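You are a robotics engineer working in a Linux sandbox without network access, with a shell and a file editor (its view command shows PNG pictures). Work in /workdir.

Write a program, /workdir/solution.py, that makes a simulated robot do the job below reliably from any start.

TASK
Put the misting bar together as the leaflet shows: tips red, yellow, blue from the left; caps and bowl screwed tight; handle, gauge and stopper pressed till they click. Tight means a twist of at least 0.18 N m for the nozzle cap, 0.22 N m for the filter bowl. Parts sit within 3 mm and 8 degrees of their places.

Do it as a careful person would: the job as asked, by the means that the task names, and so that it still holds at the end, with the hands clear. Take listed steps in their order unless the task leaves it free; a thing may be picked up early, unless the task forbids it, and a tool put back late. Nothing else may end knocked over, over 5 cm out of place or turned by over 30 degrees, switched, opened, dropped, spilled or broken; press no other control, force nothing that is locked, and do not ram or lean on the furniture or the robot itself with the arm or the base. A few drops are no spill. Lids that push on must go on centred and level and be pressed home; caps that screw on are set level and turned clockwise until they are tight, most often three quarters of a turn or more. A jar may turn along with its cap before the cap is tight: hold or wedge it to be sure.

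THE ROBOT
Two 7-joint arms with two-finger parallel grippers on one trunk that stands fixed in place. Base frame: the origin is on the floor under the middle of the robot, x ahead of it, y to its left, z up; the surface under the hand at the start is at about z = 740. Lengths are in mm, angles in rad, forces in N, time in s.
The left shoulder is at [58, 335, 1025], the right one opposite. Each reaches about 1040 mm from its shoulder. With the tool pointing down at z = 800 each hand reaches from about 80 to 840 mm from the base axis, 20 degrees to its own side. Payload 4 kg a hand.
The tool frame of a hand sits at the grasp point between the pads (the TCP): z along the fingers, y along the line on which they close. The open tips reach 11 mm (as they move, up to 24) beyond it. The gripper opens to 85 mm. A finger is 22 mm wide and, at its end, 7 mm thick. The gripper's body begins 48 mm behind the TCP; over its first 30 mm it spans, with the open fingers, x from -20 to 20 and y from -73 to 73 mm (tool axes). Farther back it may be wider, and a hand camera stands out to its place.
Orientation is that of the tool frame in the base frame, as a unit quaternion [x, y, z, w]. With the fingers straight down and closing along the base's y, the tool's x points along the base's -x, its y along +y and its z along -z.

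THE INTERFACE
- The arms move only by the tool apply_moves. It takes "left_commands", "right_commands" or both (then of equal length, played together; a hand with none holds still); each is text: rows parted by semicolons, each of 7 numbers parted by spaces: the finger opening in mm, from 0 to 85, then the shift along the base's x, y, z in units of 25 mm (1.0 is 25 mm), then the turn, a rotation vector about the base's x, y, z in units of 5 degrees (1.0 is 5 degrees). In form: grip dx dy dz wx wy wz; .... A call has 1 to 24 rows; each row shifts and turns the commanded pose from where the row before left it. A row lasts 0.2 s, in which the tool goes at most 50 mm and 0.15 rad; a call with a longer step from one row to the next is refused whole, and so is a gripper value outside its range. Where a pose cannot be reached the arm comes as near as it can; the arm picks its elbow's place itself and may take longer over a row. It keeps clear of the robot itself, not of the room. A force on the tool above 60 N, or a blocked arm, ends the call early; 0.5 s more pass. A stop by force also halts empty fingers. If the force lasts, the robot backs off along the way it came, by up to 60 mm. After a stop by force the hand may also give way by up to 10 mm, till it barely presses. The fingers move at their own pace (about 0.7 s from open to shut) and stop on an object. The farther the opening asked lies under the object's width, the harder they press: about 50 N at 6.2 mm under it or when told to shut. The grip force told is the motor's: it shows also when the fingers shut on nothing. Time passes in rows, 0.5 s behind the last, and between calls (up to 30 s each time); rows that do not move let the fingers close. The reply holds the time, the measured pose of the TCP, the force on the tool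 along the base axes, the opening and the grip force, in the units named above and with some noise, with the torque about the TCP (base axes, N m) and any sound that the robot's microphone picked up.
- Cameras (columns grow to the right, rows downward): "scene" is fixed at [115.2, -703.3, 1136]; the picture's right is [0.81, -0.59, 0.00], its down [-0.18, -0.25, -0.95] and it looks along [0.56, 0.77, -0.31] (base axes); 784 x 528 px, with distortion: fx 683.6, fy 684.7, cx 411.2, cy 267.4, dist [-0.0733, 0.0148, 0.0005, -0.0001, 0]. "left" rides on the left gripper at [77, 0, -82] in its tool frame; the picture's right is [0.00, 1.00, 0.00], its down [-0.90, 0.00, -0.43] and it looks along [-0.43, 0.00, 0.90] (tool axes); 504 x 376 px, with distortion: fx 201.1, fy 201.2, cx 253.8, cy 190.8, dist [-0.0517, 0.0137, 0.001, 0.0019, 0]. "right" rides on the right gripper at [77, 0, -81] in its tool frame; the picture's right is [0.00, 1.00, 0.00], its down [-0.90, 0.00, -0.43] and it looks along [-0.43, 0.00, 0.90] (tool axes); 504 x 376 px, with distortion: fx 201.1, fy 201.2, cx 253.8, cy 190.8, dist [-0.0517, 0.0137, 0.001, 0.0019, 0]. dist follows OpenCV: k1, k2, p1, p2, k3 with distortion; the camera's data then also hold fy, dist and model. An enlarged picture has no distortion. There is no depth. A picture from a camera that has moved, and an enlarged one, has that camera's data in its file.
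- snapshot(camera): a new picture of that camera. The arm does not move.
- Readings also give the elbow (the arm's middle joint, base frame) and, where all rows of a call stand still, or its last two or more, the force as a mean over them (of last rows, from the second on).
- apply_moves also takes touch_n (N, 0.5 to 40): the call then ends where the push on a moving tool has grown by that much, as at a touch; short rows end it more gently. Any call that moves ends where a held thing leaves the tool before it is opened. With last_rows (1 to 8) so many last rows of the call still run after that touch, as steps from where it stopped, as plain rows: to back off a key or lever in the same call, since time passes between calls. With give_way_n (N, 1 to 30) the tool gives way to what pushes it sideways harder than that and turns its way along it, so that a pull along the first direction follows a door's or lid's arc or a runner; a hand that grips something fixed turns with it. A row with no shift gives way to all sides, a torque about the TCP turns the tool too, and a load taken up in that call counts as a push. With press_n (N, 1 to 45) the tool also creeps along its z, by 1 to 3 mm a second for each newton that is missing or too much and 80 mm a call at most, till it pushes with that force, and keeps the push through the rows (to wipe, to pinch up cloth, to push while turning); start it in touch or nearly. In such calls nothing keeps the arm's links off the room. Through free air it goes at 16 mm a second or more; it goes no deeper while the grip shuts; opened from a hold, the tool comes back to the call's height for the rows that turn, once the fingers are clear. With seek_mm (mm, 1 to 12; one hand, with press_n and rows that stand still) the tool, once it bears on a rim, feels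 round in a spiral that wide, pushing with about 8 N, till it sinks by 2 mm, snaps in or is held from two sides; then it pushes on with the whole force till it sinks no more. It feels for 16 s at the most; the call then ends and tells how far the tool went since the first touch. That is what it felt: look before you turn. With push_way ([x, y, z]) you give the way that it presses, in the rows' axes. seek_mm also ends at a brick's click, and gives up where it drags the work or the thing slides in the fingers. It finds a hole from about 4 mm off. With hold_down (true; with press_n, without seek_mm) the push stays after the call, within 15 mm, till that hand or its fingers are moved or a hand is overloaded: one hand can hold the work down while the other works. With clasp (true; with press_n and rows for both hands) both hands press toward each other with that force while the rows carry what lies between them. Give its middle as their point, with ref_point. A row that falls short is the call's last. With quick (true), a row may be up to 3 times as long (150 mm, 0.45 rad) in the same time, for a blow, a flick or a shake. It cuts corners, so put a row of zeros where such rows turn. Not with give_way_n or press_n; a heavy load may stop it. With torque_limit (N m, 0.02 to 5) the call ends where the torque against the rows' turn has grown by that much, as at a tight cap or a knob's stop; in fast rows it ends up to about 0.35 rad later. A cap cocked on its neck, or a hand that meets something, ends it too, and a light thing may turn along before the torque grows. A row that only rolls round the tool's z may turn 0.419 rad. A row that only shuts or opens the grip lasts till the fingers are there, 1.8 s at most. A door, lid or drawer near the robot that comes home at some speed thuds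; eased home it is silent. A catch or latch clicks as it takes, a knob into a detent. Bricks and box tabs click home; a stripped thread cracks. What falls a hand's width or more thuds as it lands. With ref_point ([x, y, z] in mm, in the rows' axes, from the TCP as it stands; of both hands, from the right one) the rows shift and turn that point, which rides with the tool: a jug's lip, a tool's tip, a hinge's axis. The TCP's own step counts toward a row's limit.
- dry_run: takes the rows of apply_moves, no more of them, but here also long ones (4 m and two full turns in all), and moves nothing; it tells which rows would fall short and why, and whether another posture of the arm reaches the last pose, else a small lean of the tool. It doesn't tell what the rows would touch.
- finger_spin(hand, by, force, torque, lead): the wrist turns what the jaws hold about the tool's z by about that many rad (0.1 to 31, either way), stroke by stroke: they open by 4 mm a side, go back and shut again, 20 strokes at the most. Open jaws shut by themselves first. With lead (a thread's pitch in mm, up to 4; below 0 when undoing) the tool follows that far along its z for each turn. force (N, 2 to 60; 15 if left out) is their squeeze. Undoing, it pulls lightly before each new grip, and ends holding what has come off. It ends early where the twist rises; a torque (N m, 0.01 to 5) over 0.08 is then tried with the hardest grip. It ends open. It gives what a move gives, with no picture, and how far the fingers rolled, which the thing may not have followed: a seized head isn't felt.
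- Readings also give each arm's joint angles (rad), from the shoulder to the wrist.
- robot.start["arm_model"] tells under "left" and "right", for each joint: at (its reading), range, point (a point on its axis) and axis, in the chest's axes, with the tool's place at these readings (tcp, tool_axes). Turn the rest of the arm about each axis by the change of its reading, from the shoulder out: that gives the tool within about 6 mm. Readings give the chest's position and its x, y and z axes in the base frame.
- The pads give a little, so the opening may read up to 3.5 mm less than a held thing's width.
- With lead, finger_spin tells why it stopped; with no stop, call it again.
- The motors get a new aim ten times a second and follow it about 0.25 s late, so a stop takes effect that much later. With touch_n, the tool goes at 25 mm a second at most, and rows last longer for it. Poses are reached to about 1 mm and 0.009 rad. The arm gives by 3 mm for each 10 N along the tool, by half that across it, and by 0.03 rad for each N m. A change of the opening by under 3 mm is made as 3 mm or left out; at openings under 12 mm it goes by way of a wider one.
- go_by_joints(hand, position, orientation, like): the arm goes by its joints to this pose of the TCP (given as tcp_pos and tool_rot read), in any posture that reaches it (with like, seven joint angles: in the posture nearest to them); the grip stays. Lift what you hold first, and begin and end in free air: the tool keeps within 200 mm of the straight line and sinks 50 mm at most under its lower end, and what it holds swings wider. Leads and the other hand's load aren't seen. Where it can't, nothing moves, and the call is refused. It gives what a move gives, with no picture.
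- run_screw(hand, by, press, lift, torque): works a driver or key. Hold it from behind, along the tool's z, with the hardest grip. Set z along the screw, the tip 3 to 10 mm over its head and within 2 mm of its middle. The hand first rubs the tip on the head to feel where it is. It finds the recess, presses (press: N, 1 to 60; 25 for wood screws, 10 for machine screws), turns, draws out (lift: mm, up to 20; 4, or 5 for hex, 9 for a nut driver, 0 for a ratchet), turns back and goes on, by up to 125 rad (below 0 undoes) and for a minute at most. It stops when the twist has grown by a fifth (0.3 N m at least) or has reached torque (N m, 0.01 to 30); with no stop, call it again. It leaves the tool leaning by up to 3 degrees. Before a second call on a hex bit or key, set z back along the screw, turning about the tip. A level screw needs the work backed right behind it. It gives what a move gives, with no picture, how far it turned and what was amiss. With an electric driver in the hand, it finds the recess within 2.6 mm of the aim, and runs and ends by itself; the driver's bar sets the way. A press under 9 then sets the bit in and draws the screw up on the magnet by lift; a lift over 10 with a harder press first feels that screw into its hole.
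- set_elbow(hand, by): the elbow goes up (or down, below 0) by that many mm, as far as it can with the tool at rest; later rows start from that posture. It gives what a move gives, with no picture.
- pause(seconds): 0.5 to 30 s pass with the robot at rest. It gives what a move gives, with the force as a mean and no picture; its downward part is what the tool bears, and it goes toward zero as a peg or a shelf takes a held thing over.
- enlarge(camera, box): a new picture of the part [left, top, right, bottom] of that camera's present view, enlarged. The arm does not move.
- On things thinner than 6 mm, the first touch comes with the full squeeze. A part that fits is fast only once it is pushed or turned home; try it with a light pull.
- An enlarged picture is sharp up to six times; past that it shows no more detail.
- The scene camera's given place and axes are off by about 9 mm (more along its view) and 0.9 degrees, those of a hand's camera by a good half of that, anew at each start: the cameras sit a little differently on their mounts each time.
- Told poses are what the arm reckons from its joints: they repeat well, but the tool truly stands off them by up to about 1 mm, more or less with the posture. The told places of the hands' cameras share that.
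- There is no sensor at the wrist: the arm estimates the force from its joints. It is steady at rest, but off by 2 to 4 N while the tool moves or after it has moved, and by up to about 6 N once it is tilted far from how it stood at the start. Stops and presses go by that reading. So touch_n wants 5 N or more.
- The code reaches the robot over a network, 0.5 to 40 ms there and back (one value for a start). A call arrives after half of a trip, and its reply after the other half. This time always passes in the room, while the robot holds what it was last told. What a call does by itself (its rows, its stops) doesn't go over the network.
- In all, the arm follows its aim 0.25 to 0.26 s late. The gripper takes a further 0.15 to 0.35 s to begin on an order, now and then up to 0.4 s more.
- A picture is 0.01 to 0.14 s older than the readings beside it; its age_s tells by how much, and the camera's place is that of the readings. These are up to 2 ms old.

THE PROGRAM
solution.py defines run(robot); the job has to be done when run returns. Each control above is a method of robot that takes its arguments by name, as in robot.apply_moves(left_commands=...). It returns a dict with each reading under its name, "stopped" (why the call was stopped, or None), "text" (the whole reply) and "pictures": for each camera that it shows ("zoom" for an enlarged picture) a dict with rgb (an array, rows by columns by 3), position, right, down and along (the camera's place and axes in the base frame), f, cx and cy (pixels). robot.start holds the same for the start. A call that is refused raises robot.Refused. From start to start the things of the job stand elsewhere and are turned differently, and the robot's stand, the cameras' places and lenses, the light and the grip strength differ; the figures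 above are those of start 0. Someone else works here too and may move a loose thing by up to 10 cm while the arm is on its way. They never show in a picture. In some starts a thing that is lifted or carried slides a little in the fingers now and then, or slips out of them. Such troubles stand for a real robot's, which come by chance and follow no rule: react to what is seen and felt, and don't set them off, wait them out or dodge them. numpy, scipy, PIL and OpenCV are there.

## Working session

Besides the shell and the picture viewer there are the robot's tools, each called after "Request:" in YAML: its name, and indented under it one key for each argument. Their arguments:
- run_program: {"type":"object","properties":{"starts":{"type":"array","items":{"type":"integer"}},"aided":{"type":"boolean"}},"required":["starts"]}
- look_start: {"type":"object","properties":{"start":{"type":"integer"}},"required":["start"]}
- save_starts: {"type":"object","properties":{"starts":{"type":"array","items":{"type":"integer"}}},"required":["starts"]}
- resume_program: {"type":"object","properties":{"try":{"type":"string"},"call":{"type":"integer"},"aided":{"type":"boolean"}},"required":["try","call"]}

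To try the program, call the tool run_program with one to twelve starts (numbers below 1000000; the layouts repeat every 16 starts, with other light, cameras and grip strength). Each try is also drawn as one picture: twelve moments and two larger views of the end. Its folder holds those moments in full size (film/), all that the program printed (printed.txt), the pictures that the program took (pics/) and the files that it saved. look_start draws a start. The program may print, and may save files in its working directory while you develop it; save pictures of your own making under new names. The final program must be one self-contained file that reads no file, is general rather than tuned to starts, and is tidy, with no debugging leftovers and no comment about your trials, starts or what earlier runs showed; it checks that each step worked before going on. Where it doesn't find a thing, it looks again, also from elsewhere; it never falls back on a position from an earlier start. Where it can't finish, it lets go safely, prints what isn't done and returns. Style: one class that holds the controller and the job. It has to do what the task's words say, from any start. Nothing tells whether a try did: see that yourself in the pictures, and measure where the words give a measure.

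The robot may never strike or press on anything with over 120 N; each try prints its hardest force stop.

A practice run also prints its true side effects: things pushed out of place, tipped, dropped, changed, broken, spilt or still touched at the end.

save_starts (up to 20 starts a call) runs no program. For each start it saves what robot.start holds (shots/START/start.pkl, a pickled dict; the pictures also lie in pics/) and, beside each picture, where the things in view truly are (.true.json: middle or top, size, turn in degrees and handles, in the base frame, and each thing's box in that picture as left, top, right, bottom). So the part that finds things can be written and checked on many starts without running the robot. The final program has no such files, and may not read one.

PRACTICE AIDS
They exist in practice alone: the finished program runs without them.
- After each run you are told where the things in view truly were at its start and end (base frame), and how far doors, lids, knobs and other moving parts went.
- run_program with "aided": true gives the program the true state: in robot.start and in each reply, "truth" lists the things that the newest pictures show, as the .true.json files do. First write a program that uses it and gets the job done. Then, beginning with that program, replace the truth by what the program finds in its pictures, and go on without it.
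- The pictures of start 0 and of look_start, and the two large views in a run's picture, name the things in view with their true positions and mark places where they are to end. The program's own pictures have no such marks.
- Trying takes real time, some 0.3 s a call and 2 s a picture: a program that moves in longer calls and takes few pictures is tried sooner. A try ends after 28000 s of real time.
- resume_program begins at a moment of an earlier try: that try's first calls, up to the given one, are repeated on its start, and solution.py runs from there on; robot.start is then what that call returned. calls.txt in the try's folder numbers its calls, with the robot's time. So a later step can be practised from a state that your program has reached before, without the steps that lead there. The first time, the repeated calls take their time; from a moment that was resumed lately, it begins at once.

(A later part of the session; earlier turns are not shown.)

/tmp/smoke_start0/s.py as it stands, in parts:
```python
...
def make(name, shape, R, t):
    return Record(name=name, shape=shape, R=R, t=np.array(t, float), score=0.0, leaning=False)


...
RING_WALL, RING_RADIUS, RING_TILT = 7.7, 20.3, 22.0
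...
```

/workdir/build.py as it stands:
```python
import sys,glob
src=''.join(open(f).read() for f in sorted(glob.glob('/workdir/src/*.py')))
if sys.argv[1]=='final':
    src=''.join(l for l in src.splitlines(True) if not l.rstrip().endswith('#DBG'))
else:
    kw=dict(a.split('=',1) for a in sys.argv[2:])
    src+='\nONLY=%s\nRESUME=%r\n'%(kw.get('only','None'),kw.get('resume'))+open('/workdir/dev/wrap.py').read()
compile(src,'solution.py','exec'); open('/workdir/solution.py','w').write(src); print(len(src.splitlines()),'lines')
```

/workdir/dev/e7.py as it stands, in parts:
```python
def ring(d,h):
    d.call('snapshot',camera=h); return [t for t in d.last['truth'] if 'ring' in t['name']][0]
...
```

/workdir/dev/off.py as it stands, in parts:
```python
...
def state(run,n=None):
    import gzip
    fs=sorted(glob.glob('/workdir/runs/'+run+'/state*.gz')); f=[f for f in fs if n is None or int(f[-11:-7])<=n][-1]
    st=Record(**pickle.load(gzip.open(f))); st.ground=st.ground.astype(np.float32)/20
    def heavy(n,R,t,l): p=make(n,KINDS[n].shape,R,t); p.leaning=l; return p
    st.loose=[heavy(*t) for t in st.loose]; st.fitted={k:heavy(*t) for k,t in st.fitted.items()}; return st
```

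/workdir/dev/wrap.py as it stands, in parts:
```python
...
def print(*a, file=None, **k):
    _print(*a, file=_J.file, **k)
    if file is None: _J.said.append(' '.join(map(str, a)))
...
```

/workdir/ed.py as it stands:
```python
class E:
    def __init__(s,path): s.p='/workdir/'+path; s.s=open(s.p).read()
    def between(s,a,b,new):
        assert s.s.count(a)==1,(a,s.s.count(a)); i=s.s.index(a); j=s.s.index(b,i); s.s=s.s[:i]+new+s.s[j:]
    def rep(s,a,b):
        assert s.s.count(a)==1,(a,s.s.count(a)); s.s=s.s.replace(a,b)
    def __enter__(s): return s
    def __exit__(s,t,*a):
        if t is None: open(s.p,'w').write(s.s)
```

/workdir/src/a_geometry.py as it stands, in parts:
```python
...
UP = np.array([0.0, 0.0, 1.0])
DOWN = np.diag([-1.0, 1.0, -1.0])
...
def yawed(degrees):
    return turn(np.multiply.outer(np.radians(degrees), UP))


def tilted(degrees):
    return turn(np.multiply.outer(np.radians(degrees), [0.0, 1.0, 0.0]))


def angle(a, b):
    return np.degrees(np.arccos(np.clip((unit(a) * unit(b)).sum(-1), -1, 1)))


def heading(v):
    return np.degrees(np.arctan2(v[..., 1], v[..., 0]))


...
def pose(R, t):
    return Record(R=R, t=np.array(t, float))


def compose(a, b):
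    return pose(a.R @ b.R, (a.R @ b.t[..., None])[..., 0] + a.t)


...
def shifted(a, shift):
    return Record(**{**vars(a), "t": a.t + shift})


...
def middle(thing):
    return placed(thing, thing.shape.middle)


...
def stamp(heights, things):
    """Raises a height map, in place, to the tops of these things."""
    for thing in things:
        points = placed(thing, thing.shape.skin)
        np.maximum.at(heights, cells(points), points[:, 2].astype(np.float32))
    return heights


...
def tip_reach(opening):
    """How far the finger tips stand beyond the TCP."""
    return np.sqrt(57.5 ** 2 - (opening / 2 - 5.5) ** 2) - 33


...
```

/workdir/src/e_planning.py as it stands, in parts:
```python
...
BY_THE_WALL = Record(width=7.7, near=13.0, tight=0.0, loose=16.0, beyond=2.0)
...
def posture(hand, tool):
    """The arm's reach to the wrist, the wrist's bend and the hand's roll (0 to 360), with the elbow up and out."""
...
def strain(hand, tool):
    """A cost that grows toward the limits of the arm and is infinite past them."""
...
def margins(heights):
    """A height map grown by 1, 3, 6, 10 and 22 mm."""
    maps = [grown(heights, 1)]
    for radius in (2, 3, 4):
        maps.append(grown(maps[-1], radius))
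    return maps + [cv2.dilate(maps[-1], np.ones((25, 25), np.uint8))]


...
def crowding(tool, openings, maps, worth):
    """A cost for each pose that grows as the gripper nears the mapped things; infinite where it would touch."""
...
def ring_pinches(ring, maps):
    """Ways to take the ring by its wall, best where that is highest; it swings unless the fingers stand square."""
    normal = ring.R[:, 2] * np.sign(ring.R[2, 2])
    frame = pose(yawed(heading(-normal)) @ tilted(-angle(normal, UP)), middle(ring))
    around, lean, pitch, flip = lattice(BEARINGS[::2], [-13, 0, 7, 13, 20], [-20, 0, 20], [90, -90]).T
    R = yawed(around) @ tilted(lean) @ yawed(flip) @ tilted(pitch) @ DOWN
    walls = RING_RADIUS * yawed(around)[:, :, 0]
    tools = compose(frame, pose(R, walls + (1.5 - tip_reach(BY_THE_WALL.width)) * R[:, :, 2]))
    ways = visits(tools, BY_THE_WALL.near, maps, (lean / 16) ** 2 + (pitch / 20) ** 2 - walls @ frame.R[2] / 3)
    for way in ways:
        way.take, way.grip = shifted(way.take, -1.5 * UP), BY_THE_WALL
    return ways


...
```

```bash
cd /workdir && sed -n '420,640p' src/f_job.py; cat t31.py; cat dev/wrap.py; cat lg.sh
```

```text
                return
            self.follow([hover(self.tool())], 20)
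        raise RuntimeError("it doesn't go in")

    def carry_clear(self, way):
        """Takes the load over the open table, or else back to where it came from, turned as it was taken."""
        for spot in (free_spot(self.heights()), way.take.t):
            with suppress(RuntimeError):
                return self.travel(hover(pose(way.take.R, np.r_[spot[:2], way.take.t[2]])))

    def move(self, part, way):
        """Carries a part to the way's target."""
        self.take(part, way)
        try:
            self.put(way)
        except RuntimeError:
            if self.load:
                self.carry_clear(way)
            raise
        self.let_go(way.grip, way.target)
        if way.target.base is None:
            self.loose.append(make(part.name, part.shape, way.target.R, way.target.t))

    def lay_ring_flat(self, ring):
        """Takes the ring by its wall to the open table, where the fingers can get inside it."""
        way = self.choose(ring_pinches(ring, margins(self.heights(ring))), ring)
        if way is None:
            return self.move(*self.plan_to_make_room(ring))
        self.take(ring, way)
        self.carry_clear(way)
        self.free_the_hand()

    def raise_ring(self, ring):
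        """Tips the ring on its post, where it lies too snug to be taken by its wall."""
        way = self.go_to_one(ring_presses(ring, margins(self.heights(ring))), ring, 55)
        seen, press = self.confirm(ring, way.take)
        self.grip(0)
        self.follow([shifted(press, 16 * UP), shifted(press, 11 * UP)], 20)
        self.sink(press, 7, 2, 1.2)
        self.follow([shifted(self.tool(), 3 * unit((press.t - seen.t) * [1, 1, 0]) + 15 * UP), hover(press)], 15)
        self.grip(55)
        view, heights = self.look(middle(seen), 75), self.heights(seen)
        tipped = shifted(way.outcome, seen.t - ring.t)
        options = [fit_part(guess, [view], heights, spread([3, 3, 0.8], [8, 8, 0.1]), (4, 3, 2, 1.2, 1))
                   for guess in (tipped, seen)]
        best = max(options, key=lambda option: option.score)
        best.leaning = True
        log('tipped', options)  #DBG
        self.replace(seen, best)

    def bring(self, seat):
        """Gets a part one step nearer to a seat; tells whether it may now be on it."""
        if self.lost_at is not None and np.linalg.norm((self.lost_at - seat.t)[:2]) < 45:
            self.lost_at = None
            return True
        parts = self.parts_for(seat)
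        if seat.name == "ring" and is_on_post(parts[0]):
            self.raise_ring(parts[0])
        elif seat.name == "ring" and (parts[0].leaning or not is_level(parts[0])):
            self.lay_ring_flat(parts[0])
        else:
            part, way = self.plan(parts, seat)
            self.move(part, way)
            return way.target.base is not None
        return False

    def place(self, seat):
        """Gets a part onto a seat and sees that it sits there."""
        for _ in range(ATTEMPTS):
            try:
                if self.bring(seat):
                    part = self.inspect(seat)
                    if part is None:
                        self.look_for_lost(seat.t)
                        raise RuntimeError("it isn't on its place")
                    if is_seated(part, seat):
                        return
                    self.loose.append(part)
                    raise RuntimeError("it sits askew")
            except (RuntimeError, self.robot.Refused) as mishap:
                print(f"{seat.name}: {mishap}")
                self.free_the_hand()
        raise RuntimeError("it couldn't be put in its place")

    def free_the_hand(self):
        """Sets down what the hand may still hold, and lifts it clear."""
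        with suppress(RuntimeError):
            if self.load:
                self.sink(shifted(self.tool(), (TABLE - self.tool().t[2]) * UP), 7, 0, 6)
        with suppress(RuntimeError):
            if self.load:
                self.lost_at = placed(self.tool(), middle(self.load))
                self.let_go(self.load.grip)
            elif self.reading("grip_force") > 5 and self.reading("opening") > 3:
                self.lost_at = self.tool().t
                self.grip(min(self.reading("opening") + OPEN_BY + 3, 85))
            self.follow([shifted(self.tool(), max(TABLE + 170 - self.tool().t[2], 0) * UP)], 20)

    def twist_by(self, degrees, stride, rest=0, **options):
        """Turns the tool clockwise about the vertical; tells how far it got."""
        count, start = int(abs(degrees) / stride) + 1, self.tool()
        poses = [pose(R @ start.R, start.t) for R in yawed(np.linspace(0, -degrees, count + 1))]
        self.call("apply_moves", **self.rows(poses + poses[-1:] * rest), **options)
        return degrees / 2 + wrapped(heading(start.R[:, 0]) - heading(self.tool().R[:, 0]) - degrees / 2)

    def felt_twist(self, count):
        """The twist that the arm reads, as a mean over small turns."""
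        twists = []
        for _ in range(count):
            self.twist_by(3, 4, rest=2)
            twists.append(self.reading("ft_torque")[2])
        log('twists', str(np.round(twists, 2).tolist()), self.reading('grip_force'))  #DBG
        return np.mean(twists)

    def screw(self, seat):
        """Turns a part down its thread, stroke by stroke, until it resists with more than the twist asked for."""
        (needed, squeeze), width = THREADS[seat.name], KINDS[seat.name].grips[0][0]
        top = seat.t + seat.shape.bounds[2, 1] * UP
        grips = pose(yawed(BEARINGS) @ DOWN, np.tile(top + (tip_reach(width) - 18) * UP, (len(BEARINGS), 1)))
        way = self.go_to_one(visits(grips, width + 14, margins(self.heights(seat))), seat, width + 14)
        centre, turned, twist_felt = way.take.t + self.true_shift(seat), 0.0, 0.0
        while twist_felt < 1.15 * needed and turned < 2 * THREAD_TURN:
            self.twist_by(SIDES[self.hand] * (180 - self.roll()) - STROKE / 2 - 25, 22)
            sunk = THREAD_DEPTH * min(turned / THREAD_TURN, 1)
            self.follow([pose(yawed(swing_and_yaw(self.tool().R)[1]) @ DOWN, centre - sunk * UP)], 12)
            self.grip(squeeze)
            if not self.holds(width):
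                raise RuntimeError("it isn't on its thread")
            wanted = np.clip(THREAD_TURN + 15 - turned, 45, STROKE)
            stroke = self.twist_by(wanted, 13, press_n=4, torque_limit=0.45)
            turned += max(stroke, 30)
            log('stroke', wanted, stroke, turned, self.tool().t, self.reading('ft_torque'), self.roll())  #DBG
            if turned > THREAD_TURN or stroke < wanted - 10:
                self.twist_by(8, 2)
                twist_felt = self.felt_twist(6)
                self.grip(width + 14)
                twist_felt -= self.felt_twist(6)
                log('twist', twist_felt)  #DBG
            self.grip(width + 14)
        self.follow([hover(self.tool(), seat)], 20)
        if twist_felt < 1.15 * needed:
            raise RuntimeError("it doesn't get tight")
        seat.t = seat.t - THREAD_DEPTH * UP

    def click(self, seat, snaps):
        """Presses on a part with the closed fingers, each time harder, until it has clicked."""
        top = seat.t + CLICKS[seat.name] * UP
        turns = seat.R @ yawed([0, 180] if seat.name == "handle" else BEARINGS) @ DOWN
        R = (turn(np.radians([0, -10, -20])[:, None] * seat.R[:, 1])[:, None] @ turns).reshape(-1, 3, 3)
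        presses = pose(R, top - tip_reach(0) * R[:, :, 2])
        ways = visits(presses, 0, margins(self.heights(seat)), angle(R[:, :, 2], -UP) / 4)
        press = shifted(self.go_to_one(ways, seat, 0).take, self.true_shift(seat))
        for force, deeper in ((30, 0), (45, 0), (45, 3)):
            if self.snaps == snaps:
                self.follow([shifted(press, 20 * UP), shifted(press, 12 * UP)], 20)
                self.sink(shifted(press, -4 * UP), 7, 7, 2.5)
                self.stand(6, press_n=force, push_way=[0, 0, -1])
                self.follow([shifted(self.tool(), -deeper * UP)], 1)
                log('pressed', force, self.snaps, self.tool().t - press.t, self.reading('contact_force'))  #DBG
                self.follow([shifted(self.tool(), (GIVE * force + deeper) * UP)], 5)
        self.follow([shifted(press, 15 * UP), hover(press, seat)], 15)
        if self.snaps == snaps:
            raise RuntimeError("it doesn't click")
        self.grip(55)

    def carry_out(self, name, where):
        seat, snaps = seat_of(self.bar, name, where), self.snaps
        if name.endswith("tip"):
            seat.base = self.fitted["strainer", where]
        self.place(seat)
        self.fitted[name, where] = seat
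        if name in THREADS:
            self.screw(seat)
        if name in CLICKS:
            self.click(seat, snaps)
        if name in (*THREADS, *CLICKS):
            part = self.inspect(seat)
            if part is None or not is_seated(part, seat):
                raise RuntimeError("it doesn't sit as it should")
        self.done.append((name, where))

    def run(self):
        for self.hand in HANDS:
            self.park()
        for _ in range(3):
            if self.bar is None:
                with suppress(RuntimeError, self.robot.Refused):
                    self.survey()
        self.work()

    def work(self):
        given_up = set()
        for name, where in STEPS if self.bar else ():
            if where not in given_up and (name, where) not in self.done:
                try:
                    self.carry_out(name, where)
                except (RuntimeError, self.robot.Refused) as mishap:
                    print(f"{name} for {where}: {mishap}")
                    given_up.add(where)
                    self.free_the_hand()
        with suppress(self.robot.Refused):
            self.park()
        left = [f"{name} at {where}" for name, where in STEPS if (name, where) not in self.done]
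        print("Not done: " + ", ".join(left) if left else "The misting bar is complete.")


def run(robot):
    MistingBarJob(robot).run()
from dev.off import *
exec(open('dev/wrap.py').read().split('class Dev')[0].split('def log')[0])
for run in ('016_start1600','016_start1602','016_start1603','016_start1607','016_start1609','016_start1612','016_start1615'):
    st=state(run,90); ring=[p for p in st.loose if p.name=='ring'][0]; ring.t[2]=774; others=[p for p in st.loose if p is not ring]; H=stamp(st.ground.copy(),others); maps=margins(H)
    w=ring_presses(ring,maps)[0]; t=time.time(); ws=ring_pinches(w.outcome,maps)
    print(run,w.hand,_fmt(w.take),_fmt(w.outcome)); print('   ',len(ws),[(x.hand,round(x.cost,1),_fmt(x.take)) for x in ws[:3]])
    flat=resting('ring',np.eye(3),free_spot(H),TABLE); seat=seat_of(st.bar,'ring','filter'); ws=transfers(flat,[aim_at(seat)],15,maps)
    print('   ',len(ws),[(x.hand,round(x.cost,1),_fmt(x.take),_fmt(x.put)) for x in ws[:1]],time.time()-t)

# ======================= development wrapper
import os, sys, pickle, time, traceback
np.set_printoptions(precision=1, suppress=True, linewidth=200)
_J = Record(job=None, n=0, truth=[], file=None, metas=[], t0=time.time())
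_TN = {'strainer': 'nozzle strainer', 'cap': 'nozzle cap', 'ring': 'sealing ring', 'cartridge': 'filter cartridge', 'bowl': 'filter bowl', 'handle': 'valve handle', 'stopper': 'drain stopper', 'gauge': 'pressure gauge'}
def _fmt(a):
    if isinstance(a, Record):
        if hasattr(a, 'shape') and hasattr(a, 'name'):
            c = middle(a); s = '<%s %s t%.0f h%.0f s%.2f' % (a.name, c, angle(a.R[:, 2], UP), heading(a.R[:, 0]), getattr(a, 'score', 0))
            T = [t for t in _J.truth if t['name'] == _TN.get(a.name, a.name.replace(' tip', ' spray tip'))]
            if T and a.name in KINDS and a.shape is KINDS[a.name].shape or T and a.shape.span == KINDS[a.name].shape.span:
                t = min(T, key=lambda t: np.linalg.norm(c - t['centre'])); s += ' |err%s t%d y%d' % (c - t['centre'], t['tilt'], t['yaw'])
            return s + '>'
        return '(%s sl%.0f@%.0f yaw%.0f)' % (a.t, angle(a.R[:, 2], -UP), heading(a.R[:, 2]), swing_and_yaw(a.R)[1]) if a.R[2, 2] < .99 else '(%s h%.2f)' % (a.t, heading(a.R[:, 0]))
    if isinstance(a, dict): return str({k: (v[:3], np.degrees(v[3:]).round(2).tolist()) for k, v in a.items()})
    if isinstance(a, list): return '[' + ('\n      ' if len(a) > 2 else ' ').join(map(_fmt, a)) + ']'
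    if isinstance(a, float): return '%.2f' % a
    return str(a)
def log(*a):
    j = _J.job
    print('%d %.0fs %s' % (_J.n, j.readings['time'], getattr(j, 'hand', '?')[0]), *map(_fmt, a), file=_J.file)
class Dev(MistingBarJob):
    def call(self, name, **kw):
        _J.n += 1
        try: r = MistingBarJob.call(self, name, **kw)
        except self.robot.Refused as e:
            log('REFUSED', name, str(e)[:300]); raise
        if r.get('truth') is not None and name in ('snapshot', 'enlarge'):
            names = {(t['name'], *t['centre']) for t in r['truth']}
            _J.truth = (_J.truth if _J.keep else []) + r['truth']
        extra = [l for l in r['text'].split('\n') if l.startswith('heard') or 'out of reach' in l]
        if name != 'dry_run' and (r['stopped'] and 'as much as was asked' not in r['stopped'] or extra): log('  !', name, (r['stopped'] or '')[:90], str(extra)[:250], self.tool())
        return r
    def view(self, picture):
        v = MistingBarJob.view(self, picture); v.n = _J.n
        _J.metas.append(dict(n=_J.n, hand=v.hand, tool=v.tool, blockers=v.blockers, mount=self.mounts[v.hand], gains=self.gains[v.hand], truth=self.readings.get('truth'), joints=v.joints,
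                             pic={k: x for k, x in picture.items() if k != 'rgb'}, load=self.load and (self.load.name, self.load.R, self.load.t)))
        return v
    def survey(self):
        _J.keep = True; _J.truth = []; log('SURVEY')
        try: MistingBarJob.survey(self)
        finally: _J.keep = False
    def snapshot_state(self, tag):
        light = lambda t: (t.name, t.R, t.t, getattr(t, 'leaning', False))
        st = dict(n=_J.n, hand=self.hand, openings=self.openings, mounts=self.mounts, gains=self.gains, snaps=self.snaps, surveys=self.surveys, bar=self.bar, ground=(self.ground * 20).astype(np.uint16),
                  loose=[light(t) for t in self.loose], fitted={k: light(t) for k, t in self.fitted.items()}, done=self.done, lost_at=self.lost_at,
                  first={h: Record(**{k: x for k, x in vars(v).items() if k not in ('soft', 'tones')}) for h, v in self.first_views.items()})
        import gzip
        with gzip.open('state%04d.pkl.gz' % _J.n, 'wb', 1) as f: pickle.dump(st, f)
        pickle.dump(_J.metas, open('metas.pkl', 'wb'))
    def restore(self, robot, path):
        import gzip
        st = pickle.load(gzip.open(path)); self.robot, self.readings, self.load = robot, dict(robot.start), None
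        def heavy(n, R, t, l):
            p = make(n, KINDS[n].shape, R, t); p.leaning = l; return p
        for k in ('hand', 'openings', 'mounts', 'gains', 'snaps', 'surveys', 'bar', 'done', 'lost_at'): setattr(self, k, st[k])
        self.ground = st['ground'].astype(np.float32) / 20; self.loose = [heavy(*t) for t in st['loose']]; self.fitted = {k: heavy(*t) for k, t in st['fitted'].items()}
        self.first_views = st['first']; _J.n = st['n']
        for v in self.first_views.values(): v.soft = np.zeros((376, 504, 3), np.uint16)
    def carry_out(self, name, where):
        if ONLY and where not in ONLY[_J.start % len(ONLY)]: return
        self.snapshot_state(name); log('=== STEP', name, where, 'real %.0f cpu %.0f' % (time.time() - _J.t0, time.process_time()))
        try: MistingBarJob.carry_out(self, name, where)
        except (RuntimeError, self.robot.Refused): raise
        except Exception:
            log('CRASH', traceback.format_exc()); raise RuntimeError('CRASH ' + traceback.format_exc()[-150:])
_print = print
def print(*a, file=None, **k):
    _print(*a, file=_J.file, **k)
    if file is None: _J.said.append(' '.join(map(str, a)))
def run(robot):
    _J.file = open('log.txt', 'w', buffering=1); _J.keep = False; _J.said = []; _J.start = int(os.getcwd().split('start')[-1].split('_')[0])
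    job = _J.job = Dev.__new__(Dev)
    try:
        if RESUME: job.restore(robot, RESUME); job.work()
        else: job.__init__(robot); job.run()
    except Exception:
        log('CRASH', traceback.format_exc()); _J.said.append(traceback.format_exc()[-400:])
    pickle.dump(_J.metas, open('metas.pkl', 'wb')); log('END real %.0f cpu %.0f' % (time.time() - _J.t0, time.process_time()))
    _print('%d mishaps; %s' % (len(_J.said) - 1, _J.said[-1][:400] if not ONLY else ''))
#!/bin/bash
# lg.sh run width [grep -v pattern]
sed -n '/=== STEP/,$p' runs/$1/log.txt | grep -v '^   ' | grep -v "${3:-^$}" | sed 's/ \+/ /g; s/\[ /[/g' | cut -c1-${2:-260}
```

```bash
cd /workdir && cat src/b_models.py; sed -n '150,242p' src/a_geometry.py
```

```text
# ---------------------------------------------------------------- the things of the job

def kind(shape, grips=(), rests=(0, 180, 90), count=1, seat=0.0, mouth=0.0, symmetry=15):
    """A kind of part.

    A grip is (width, from height, to height) and, on a part that isn't round, the bearing of the hand; rests
    are the tilts it can lie at; seat is the height of its foot over the table when it is set in, and mouth
    that at which the foot meets its place; it fits there alike at turns that lie its symmetry apart.
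    """
    return Record(shape=shape, grips=grips, rests=rests, count=count, seat=seat, mouth=mouth, symmetry=symmetry,
                  round=shape.section is not None)


def spray_tip(colour):
    shape = solid([(0, 0), (2, 0), (2.9, 3.4), (2.9, 6.3, 0), (8.9, 6.3), (8.9, 9.2), (6.6, 9.2, 0), (6.6, 21.5),
                   (4, 24), (0, 24)], colour=colour, tinted=(6, 23))
    return kind(shape, [(13.1, 9.2, 21.5), (17.7, 6.3, 9.2)], (0, 180, 102), seat=70, mouth=76)


KINDS = {
    "strainer": kind(solid([(0, 0), (3.4, 0), (4.9, 2.2), (4.9, 18.6, 0), (8.55, 18.6), (8.55, 27.1), (7.75, 27.9),
                            (4.7, 27.9), (3.9, 27.1), (3.9, 18.6, 0), (0, 18.6)], colour="brass", tinted=(19, 28)),
                     [(17.0, 18.6, 27.6)], (0, 180, 78), count=3, seat=48, mouth=66),
    "red tip": spray_tip("red"),
    "yellow tip": spray_tip("yellow"),
    "blue tip": spray_tip("blue"),
    "green tip": spray_tip("green"),
    "cap": kind(solid([(11.5, 0), (16.15, 0), (16.15, 24), (15.2, 24.8), (7.7, 24.8), (6.9, 24), (6.9, 20, 0),
                       (11.5, 20, 0)], gap=1.5, colour="dark"),
                [(32.5, 1, 24)], count=3, seat=64, mouth=94),
    "ring": kind(solid([(19.35, 1), (20.35, 0), (23.3, 0), (24.3, 1), (24.3, 3), (23.3, 4), (20.35, 4), (19.35, 3)],
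                       gap=3, colour="red", tinted=(3.9, 5)), rests=(0,), seat=56, mouth=68.5),
    "cartridge": kind(solid([(6.4, 0), (13.7, 0), (13.7, 2.4), (13.4, 2.5, 0), (13.4, 55.5, 0), (13.7, 55.6),
                             (13.7, 57.4), (13.1, 58), (6.8, 58), (6.4, 57.6)], gap=1.8, colour="dark"),
                      [(26.7, 20, 57.5)], (0, 90), seat=68, mouth=85.5),
    "bowl": kind(solid([(21.3, 0), (24, 0), (25, 1), (25, 15.9), (23.1, 15.9, 0), (23.1, 75.5), (0, 75.5),
                        (0, 73, 0), (21.3, 73, 0)], gap=2.5, colour="blue", tinted=(0.5, 15.5)),
                 [(46.2, 28, 74)], (91, 0, 180), seat=66, mouth=126),
    "handle": kind(solid(blocks=[[(-7.8, 7.8), (-9.8, 9.8), (0, 15.3)], [(-3.7, 3.7), (9.8, 25.6), (3.5, 19)],
                                 [(-3.7, 3.7), (-25.6, -9.8), (3.5, 19)]], gap=1.3, colour="red", tinted=(2, 17)),
                   [(15.7, 0, 15.3, 90), (51.2, 3.5, 19, 0)], seat=55, mouth=63.5, symmetry=180),
    "stopper": kind(solid([(0, 0), (2.3, 0), (3.9, 2.7), (3.9, 16, 0), (7.35, 16), (7.35, 30.4), (5.8, 32), (0, 32)],
                          colour="orange", tinted=(2, 31)),
                    [(14.8, 16, 30.5)], (90, 180, 0), seat=49, mouth=64.3),
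    "gauge": kind(solid([(0, 0), (3.2, 0), (4.65, 2.8), (4.65, 24.8, 0), (21, 24.8), (21, 42), (18.9, 42), (0, 42)],
                        gap=1.8, colour="pale", tinted=(25, 43)),
                  [(41.2, 25, 42)], (0, 180, 57), seat=49, mouth=64.3, symmetry=360),
}

# Hue and half width of each colour, in degrees.
HUES = {"red": (2, 16), "orange": (23, 12), "brass": (41, 15), "yellow": (50, 14), "green": (125, 45),
        "blue": (218, 28)}


def port(radius, flat, bore, top, wall, colour=None):
    """The top of a tube that stands on the bar."""
    return solid([(bore, top - wall, 0), (radius, top - wall, 0), (radius, top - 1), (radius - 1, top), (flat, top),
                  (bore, top - 1)], colour=colour, tinted=(top - 1, top + 1))


def rod(radius, start, end):
    return solid([(0, start), (radius, start), (radius, end), (0, end)], gap=50)


# The bar's frame: the origin on the table under the drain, y along the bar toward the filter.
NOZZLE = port(11, 7, 6, 66, 9)
STATIONS = {
    "drain": (0.0, port(8.45, 5.1, 4.1, 64.3, 2.5, "blue")),
    "nozzle 3": (60.0, NOZZLE),
    "nozzle 2": (135.5, NOZZLE),
    "nozzle 1": (211.0, NOZZLE),
    "gauge": (284.0, port(8.45, 6.15, 5.1, 64.3, 2.5, "blue")),
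    "valve": (351.0, solid(blocks=[[(-4.45, 4.45), (-2.74, 2.74), (53.5, 60.2)],
                                   [(-2.84, 2.84), (-1.21, 1.21), (60.2, 63.5)]], gap=0.6)),
    "filter": (426.0, solid([(0, 20), (24.9, 20, 0), (24.9, 55.7), (19.2, 55.7, 0), (19.2, 66.5), (17.7, 68),
                             (5.8, 68, 0), (5.8, 82), (3.7, 85.5), (0, 85.5)], gap=1.5)),
}
PORT_HEIGHT, PIPE_HEIGHT = 64.0, 30.5
PIPES = [rod(12, -16, 426), rod(9, 426, 490)] + [rod(14, s - 16, s + 16) for s in (0, 60, 135.5, 211, 284)]
VALVE_BODY = solid([(0, 20), (16, 20), (16, 47), (11, 53.5), (0, 53.5)], gap=50)
BOARD = solid(blocks=[[(-40, 40), (-23, 487), (0, 12)]] + [[(-16, 16), (s - 6, s + 6), (12, 36)]
                                                            for s in (30, 173.3, 317.5)], gap=50)
WHITE_TRAY = solid(blocks=[[(-50.3, 50.3), (-110.2, 110.2), (0, 23)]], gap=4, colour="pale")
BLUE_TRAY = solid([(0, 23), (20.5, 23, 0), (20.5, 34, 0), (17.3, 34, 0), (17.3, 36, 0), (0, 36)],
                  [[(-35, 35), (-173, 37), (0, 23)]], gap=4, colour="blue")
LEAFLET = solid(blocks=[[(0, 0.5), (-210.5, 210.5), (0, 299)]], gap=8, colour="pale")
LEAFLET_STAND = solid(blocks=[[(140, 250), (-210, 210), (263, 264)]], gap=99)
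# Shape, lean and range of distances behind the bar.
SURROUNDINGS = {"white tray": (WHITE_TRAY, 0, (70, 220)), "blue tray": (BLUE_TRAY, 0, (60, 210)),
                "leaflet": (LEAFLET, 28, (200, 390))}


    for corner, run, normal in zip(shape.corners, shape.runs, shape.normals):
        length = np.linalg.norm(run)
        if normal[0] < 0.05 or length < 1.5:
            continue
        cosine = (corner[0] - normal[1] / normal[0] * (eye[2] - corner[1])) / distance
        if abs(cosine) < 1:
            along = corner + steps(0, 1, shape.gap / length)[:, None] * run
            for a in (bearing - np.arccos(cosine), bearing + np.arccos(cosine)):
                plane = np.array([[np.cos(a), np.sin(a), 0], UP])
                rows.append(np.c_[along @ plane, np.tile(np.r_[run @ plane / length, normal @ plane], (len(along), 1))])
    rows = thinned(np.concatenate(rows), 2 * count)
    start = rows[:, :3] + 0.25 * rows[:, 6:]
    march = shape.span * np.linspace(0.1, 1, 24)[:, None] ** 2
    return thinned(rows[~inside(shape, start[:, None] + unit(eye - start)[:, None] * march).any(1)], count)


def halo(shape, rows, eye):
    """Points just outside the shape's silhouette as seen from the eye."""
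    sight = unit(eye - rows[:, :3])
    points = rows[:, :3] + 2.2 * unit(rows[:, 6:] - sight * (rows[:, 6:] * sight).sum(1)[:, None])
    march = shape.span * np.linspace(-0.8, 0.8, 33)[:, None]
    return points[~inside(shape, points[:, None] + sight[:, None] * march).any(1)]


def thinned(rows, count):
    return rows[np.linspace(0, len(rows) - 1, min(count, len(rows))).astype(int)]


def placed(thing, points):
    return points @ thing.R.T + thing.t


def middle(thing):
    return placed(thing, thing.shape.middle)


def cells(points):
    index = (points[..., :2] - MAP_ORIGIN + 0.5).astype(np.int32)
    return index[..., 0].clip(0, MAP_SIZE[0] - 1), index[..., 1].clip(0, MAP_SIZE[1] - 1)


def stamp(heights, things):
    """Raises a height map, in place, to the tops of these things."""
    for thing in things:
        points = placed(thing, thing.shape.skin)
        np.maximum.at(heights, cells(points), points[:, 2].astype(np.float32))
    return heights


def grown(heights, radius):
    return cv2.dilate(heights, cv2.getStructuringElement(cv2.MORPH_ELLIPSE, (2 * radius + 1,) * 2))


# ---------------------------------------------------------------- the gripper

def tip_reach(opening):
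    """How far the finger tips stand beyond the TCP."""
    return np.sqrt(57.5 ** 2 - (opening / 2 - 5.5) ** 2) - 33


def finger_boxes(opening):
    """Pad, finger back, knuckle and outer link of both fingers, in the tool frame."""
    y, z = opening / 2, tip_reach(opening)
    one = np.array([[(-11, 11), (y, y + 7), (z - 38, z)],
                    [(-7.5, 7.5), (y + 7, y + 14), (z - 38, z - 5)],
                    [(-19, 19), (np.clip(10, y - 6, y), y + 30), (-56, z - 37)],
                    [(-14, 14), (y + 30, y / 2 + 52), (-56, z - 50)]])
    other = one.copy()
    other[:, 1] = -one[:, 1, ::-1]
    return np.concatenate([one, other])


BODY_BOXES = np.array([[(-20, 20), (-68, 68), (-100, -56)], [(-62, 40), (-42, 42), (-150, -76)],
                       [(40, 106), (-25, 25), (-125, -70)], [(-47, 82), (-47, 47), (-190, -146)],
                       [(-50, 50), (-50, 50), (-355, -190)]], float)
BODY_POINTS = np.concatenate([box_skin(box, 14) for box in BODY_BOXES])


def finger_points(opening, closed=None):
    """Points on the fingers, and on the pads as they stand when closed further."""
    points = [box_skin(box, 3.7 if k % 4 < 2 else 7) for k, box in enumerate(finger_boxes(opening))]
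    return np.concatenate(points + [box_skin(box, 3.7) for box in (finger_boxes(closed)[::4] if closed else ())])


def blocked(eye, points, boxes):
    """Whether the line from the eye to each point passes through one of the boxes."""
    enter, leave = 0.0, 1.0
    for k in range(3):
        first, second = (boxes[:, k].T - eye[k])[..., None] / (points[:, k] - eye[k] + 1e-9)
        enter, leave = np.maximum(enter, np.minimum(first, second)), np.minimum(leave, np.maximum(first, second))
    return (enter < leave).any(0)
```

```bash
cd /workdir && python3 t31.py 2>&1 | cut -c1-330
```

```text
016_start1600 left ([697.2 413.4 795.8] sl6@105 yaw105) <ring [704.1 387.7 774.1] t22 h-75 s0.00>
    20 [('left', np.float64(-1.9), '([708.  373.  802.9] sl9@-75 yaw-165)'), ('left', np.float64(-1.0), '([707.4 375.2 802.4] sl15@-75 yaw-165)'), ('left', np.float64(-1.0), '([708.8 370.3 803.1] sl2@-75 yaw-165)')]
    23 [('left', np.float64(3.8), '([460.  -50.  765.9] sl0@0 yaw165)', '([581.6 281.  834.4] sl0@0 yaw-163)')] 0.03365588188171387
016_start1602 left ([719.9  23.4 791.9] sl12@-30 yaw150) <ring [749.4   6.3 774.1] t22 h-30 s0.00>
    3 [('left', np.float64(-0.1), '([760.5  -0.1 802.4] sl15@-30 yaw60)'), ('left', np.float64(-0.1), '([760.5  -0.1 802.4] sl15@-30 yaw-120)'), ('right', np.float64(1.4), '([754.9 -13.1 801.7] sl11@36 yaw-148)')]
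    46 [('left', np.float64(3.8), '([460.  -40.  765.9] sl0@0 yaw0)', '([617.8  60.1 834.4] sl0@0 yaw20)')] 0.025812864303588867
016_start1603 left ([723.  279.8 794.7] sl0@0 yaw180) <ring [752.2 279.8 774.1] t22 h-0 s0.00>
    14 [('left', np.float64(-1.9), '([767.4 279.8 802.9] sl9@-0 yaw90)'), ('left', np.float64(-1.9), '([767.4 279.8 802.9] sl9@-0 yaw-90)'), ('left', np.float64(-1.0), '([765.1 279.8 802.4] sl15@-0 yaw90)')]
    23 [('left', np.float64(3.8), '([470.  -50.  765.9] sl0@0 yaw0)', '([625.4 206.2 834.4] sl0@0 yaw28)')] 0.026469707489013672
016_start1607 left ([687.2 121.4 795.8] sl6@-120 yaw-120) <ring [700.6 144.5 774.1] t22 h60 s0.00>
    16 [('left', np.float64(-1.9), '([708.2 157.7 802.9] sl9@60 yaw150)'), ('left', np.float64(-1.0), '([707.  155.6 802.4] sl15@60 yaw150)'), ('left', np.float64(-0.9), '([709.6 160.1 803.1] sl2@60 yaw150)')]
    46 [('left', np.float64(3.8), '([460.  -70.  765.9] sl0@0 yaw0)', '([579.2  92.5 834.4] sl0@0 yaw20)')] 0.025299787521362305
016_start1609 left ([718.2 409.9 794.7] sl0@0 yaw150) <ring [743.5 395.3 774.1] t22 h-30 s0.00>
    18 [('left', np.float64(-1.9), '([756.7 387.7 802.9] sl9@-30 yaw60)'), ('left', np.float64(-1.9), '([756.7 387.7 802.9] sl9@-30 yaw-120)'), ('left', np.float64(-1.0), '([754.7 388.9 802.4] sl15@-30 yaw60)')]
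    23 [('left', np.float64(3.8), '([470.   10.  765.9] sl0@0 yaw0)', '([609.3 314.1 834.4] sl0@0 yaw43)')] 0.026323318481445312
016_start1612 left ([850.6 112.1 797.1] sl24@-15 yaw165) <ring [832.8 116.9 774.1] t22 h165 s0.00>
    0 []
    23 [('left', np.float64(3.8), '([410.   50.  765.9] sl0@0 yaw0)', '([666.7 119.7 834.4] sl0@0 yaw51)')] 0.02187061309814453
016_start1615 left ([776.1 163.2 791.9] sl12@-15 yaw165) <ring [809.  154.4 774.1] t22 h-15 s0.00>
    2 [('left', np.float64(0.3), '([821.5 151.1 802.4] sl15@-15 yaw75)'), ('left', np.float64(0.3), '([821.5 151.1 802.4] sl15@-15 yaw-105)')]
    23 [('left', np.float64(3.9), '([520.  -30.  765.9] sl0@0 yaw0)', '([668.   66.8 834.4] sl0@0 yaw19)')] 0.024343252182006836
```

```bash
cd /workdir && cat > t33.py <<'EOF'
from dev.off import *
exec(open('dev/wrap.py').read().split('class Dev')[0].split('def log')[0])
for run in ('016_start1612','016_start1615'):
    st=state(run,90); ring=[p for p in st.loose if p.name=='ring'][0]; ring.t[2]=774; others=[p for p in st.loose if p is not ring]; H=stamp(st.ground.copy(),others); maps=margins(H)
    print(run, ring.t)
    for bearing in range(-45,46,15):
        tipped = make("ring", ring.shape, yawed(bearing + 180) @ tilted(-RING_TILT), ring.t + yawed(bearing) @ [3.5, 0, -1.8])
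    for bearing in list(range(120,241,15)):
        tipped = make("ring", ring.shape, yawed(bearing + 180) @ tilted(-RING_TILT), ring.t + yawed(bearing) @ [3.5, 0, -1.8])
        normal = tipped.R[:, 2] * np.sign(tipped.R[2, 2])
        frame = pose(yawed(heading(-normal)) @ tilted(-angle(normal, UP)), middle(tipped))
        out=[]
        for lean in (-13,-7,0,7,13,20):
          for lift in (1.5,2.5):
            around,pitch,flip=0,0,90
            R = yawed(around) @ tilted(lean) @ yawed(flip) @ tilted(pitch) @ DOWN
            walls = RING_RADIUS * yawed(around)[:, 0]
            best=[]
            for flip in (90,-90):
                R = yawed(around) @ tilted(lean) @ yawed(flip) @ tilted(pitch) @ DOWN
                tool = compose(frame, pose(R[None], (walls + (lift - tip_reach(7.7)) * R[:, 2])[None]))
                best.append((float(strain('left',tool)[0]), float(crowding(tool,[13],maps,np.ones(1,bool))[0]), posture('left',tool)[0][0], angle(tool.R[0,:,2],-UP)))
            b=min(best); out.append('%d/%.1f: s%.1f c%.1f r%.0f sl%.0f'%(lean,lift,*b))
        if bearing in (150,165,180): print(bearing, '\n    '.join(out))
EOF
python3 t33.py
```

```text
016_start1612 [828.7 118.  774. ]
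150 -13/1.5: s0.5 cinf r632 sl35
    -13/2.5: s0.5 cinf r633 sl35
    -7/1.5: s0.2 cinf r661 sl29
    -7/2.5: s0.2 cinf r662 sl29
    0/1.5: s0.8 cinf r698 sl22
    0/2.5: s0.8 cinf r698 sl22
    7/1.5: sinf c1.3 r736 sl15
    7/2.5: sinf cinf r736 sl15
    13/1.5: sinf c0.0 r769 sl9
    13/2.5: sinf c0.3 r769 sl9
    20/1.5: sinf c0.0 r808 sl2
    20/2.5: sinf c0.0 r808 sl2
165 -13/1.5: s0.4 cinf r625 sl35
    -13/2.5: s0.4 cinf r626 sl35
    -7/1.5: s0.2 cinf r656 sl29
    -7/2.5: s0.2 cinf r656 sl29
    0/1.5: s0.6 cinf r694 sl22
    0/2.5: s0.6 cinf r694 sl22
    7/1.5: sinf c1.3 r733 sl15
    7/2.5: sinf cinf r733 sl15
    13/1.5: sinf c0.0 r768 sl9
    13/2.5: sinf c0.3 r768 sl9
    20/1.5: sinf c0.0 r809 sl2
    20/2.5: sinf c0.0 r808 sl2
180 -13/1.5: s0.3 cinf r634 sl35
    -13/2.5: s0.3 cinf r634 sl35
    -7/1.5: s0.2 cinf r662 sl29
    -7/2.5: s0.2 cinf r663 sl29
    0/1.5: s0.8 cinf r698 sl22
    0/2.5: s0.8 cinf r699 sl22
    7/1.5: sinf c1.3 r736 sl15
    7/2.5: sinf cinf r736 sl15
    13/1.5: sinf c0.0 r769 sl9
    13/2.5: sinf c0.3 r769 sl9
    20/1.5: sinf c0.0 r808 sl2
    20/2.5: sinf c0.0 r808 sl2
016_start1615 [813.1 153.3 774. ]
150 -13/1.5: s0.6 cinf r611 sl35
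    -13/2.5: s0.6 cinf r611 sl35
    -7/1.5: s0.2 cinf r639 sl29
    -7/2.5: s0.2 cinf r640 sl29
    0/1.5: s0.2 cinf r675 sl22
    0/2.5: s0.2 cinf r675 sl22
    7/1.5: s1.6 c1.3 r713 sl15
    7/2.5: s1.6 cinf r713 sl15
    13/1.5: sinf c0.0 r746 sl9
    13/2.5: sinf c0.3 r746 sl9
    20/1.5: sinf c0.0 r785 sl2
    20/2.5: sinf c0.0 r785 sl2
165 -13/1.5: s0.5 cinf r601 sl35
    -13/2.5: s0.5 cinf r602 sl35
    -7/1.5: s0.2 cinf r632 sl29
    -7/2.5: s0.2 cinf r632 sl29
    0/1.5: s0.1 cinf r670 sl22
    0/2.5: s0.1 cinf r670 sl22
    7/1.5: s1.4 c1.3 r710 sl15
    7/2.5: s1.4 cinf r710 sl15
    13/1.5: sinf c0.0 r744 sl9
    13/2.5: sinf c0.3 r744 sl9
    20/1.5: sinf c0.0 r785 sl2
    20/2.5: sinf c0.0 r785 sl2
180 -13/1.5: s0.3 cinf r608 sl35
    -13/2.5: s0.3 cinf r608 sl35
    -7/1.5: s0.2 cinf r637 sl29
    -7/2.5: s0.2 cinf r637 sl29
    0/1.5: s0.1 cinf r673 sl22
    0/2.5: s0.1 cinf r674 sl22
    7/1.5: s1.5 c1.3 r712 sl15
    7/2.5: s1.5 cinf r712 sl15
    13/1.5: sinf c0.0 r745 sl9
    13/2.5: sinf c0.3 r745 sl9
    20/1.5: sinf c0.0 r785 sl2
    20/2.5: sinf c0.0 r785 sl2
```

```bash
cd /workdir && python3 - <<'EOF'
from ed import E
with E('src/e_planning.py') as e:
    e.rep("[-13, 0, 7, 13, 20], [-20, 0, 20]", "[-13, 0, 3, 5, 8, 13, 20], [-20, 0, 20]")
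    e.rep("walls + (1.5 - tip_reach(BY_THE_WALL.width)) * R[:, :, 2]))", "walls + (1 - tip_reach(BY_THE_WALL.width)) * R[:, :, 2]))")
    e.rep("way.take, way.grip = shifted(way.take, -1.5 * UP), BY_THE_WALL", "way.take, way.grip = shifted(way.take, -2 * UP), BY_THE_WALL")
EOF
python3 t31.py 2>&1 | cut -c1-330 | grep -v "834.4"; timeout 500 python3 dev/smoke.py 013_start1600 0.1 2>&1 | tail -15 | cut -c1-250
```

```text
016_start1600 left ([697.2 413.4 795.8] sl6@105 yaw105) <ring [704.1 387.7 774.1] t22 h-75 s0.00>
    30 [('left', np.float64(-2.2), '([707.5 375.  802.4] sl14@-75 yaw-165)'), ('left', np.float64(-1.9), '([708.  373.  802.8] sl9@-75 yaw-165)'), ('left', np.float64(-1.1), '([707.2 376.1 802.1] sl17@-75 yaw-165)')]
016_start1602 left ([719.9  23.4 791.9] sl12@-30 yaw150) <ring [749.4   6.3 774.1] t22 h-30 s0.00>
    11 [('left', np.float64(-1.0), '([760.7  -0.2 802.4] sl14@-30 yaw60)'), ('left', np.float64(-1.0), '([760.7  -0.2 802.4] sl14@-30 yaw-120)'), ('left', np.float64(-0.7), '([759.7   0.4 802.1] sl17@-30 yaw60)')]
016_start1603 left ([723.  279.8 794.7] sl0@0 yaw180) <ring [752.2 279.8 774.1] t22 h-0 s0.00>
    26 [('left', np.float64(-2.2), '([765.3 279.8 802.4] sl14@-0 yaw90)'), ('left', np.float64(-2.2), '([765.3 279.8 802.4] sl14@-0 yaw-90)'), ('left', np.float64(-1.9), '([767.4 279.8 802.8] sl9@-0 yaw90)')]
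016_start1607 left ([687.2 121.4 795.8] sl6@-120 yaw-120) <ring [700.6 144.5 774.1] t22 h60 s0.00>
    28 [('left', np.float64(-2.2), '([707.1 155.9 802.4] sl14@60 yaw150)'), ('left', np.float64(-1.9), '([708.1 157.6 802.8] sl9@60 yaw150)'), ('left', np.float64(-1.1), '([706.5 154.8 802.1] sl17@60 yaw150)')]
016_start1609 left ([718.2 409.9 794.7] sl0@0 yaw150) <ring [743.5 395.3 774.1] t22 h-30 s0.00>
    26 [('left', np.float64(-2.2), '([754.9 388.7 802.4] sl14@-30 yaw60)'), ('left', np.float64(-2.2), '([754.9 388.7 802.4] sl14@-30 yaw-120)'), ('left', np.float64(-1.9), '([756.6 387.7 802.8] sl9@-30 yaw60)')]
016_start1612 left ([789.6 128.5 790.2] sl18@-15 yaw165) <ring [824.6 119.1 774.1] t22 h-15 s0.00>
    4 [('left', np.float64(1.2), '([836.1 116.  802.1] sl17@-15 yaw75)'), ('left', np.float64(1.2), '([836.1 116.  802.1] sl17@-15 yaw-105)'), ('left', np.float64(2.8), '([835.4 116.2 801.9] sl19@-15 yaw75)')]
016_start1615 left ([776.1 163.2 791.9] sl12@-15 yaw165) <ring [809.  154.4 774.1] t22 h-15 s0.00>
    6 [('left', np.float64(-0.5), '([821.7 151.  802.4] sl14@-15 yaw75)'), ('left', np.float64(-0.5), '([821.7 151.  802.4] sl14@-15 yaw-105)'), ('left', np.float64(-0.4), '([820.6 151.3 802.1] sl17@-15 yaw75)')]
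1 mishaps; Not done: ring at filter, cartridge at filter, bowl at filter
```

```bash
cd /workdir && python3 build.py dev "only=[{'f':['filter'],'c':['valve','gauge','drain'],'n':['nozzle 1']}[k] for k in 'fffnffffffffffff']"
```

```text
1891 lines
```

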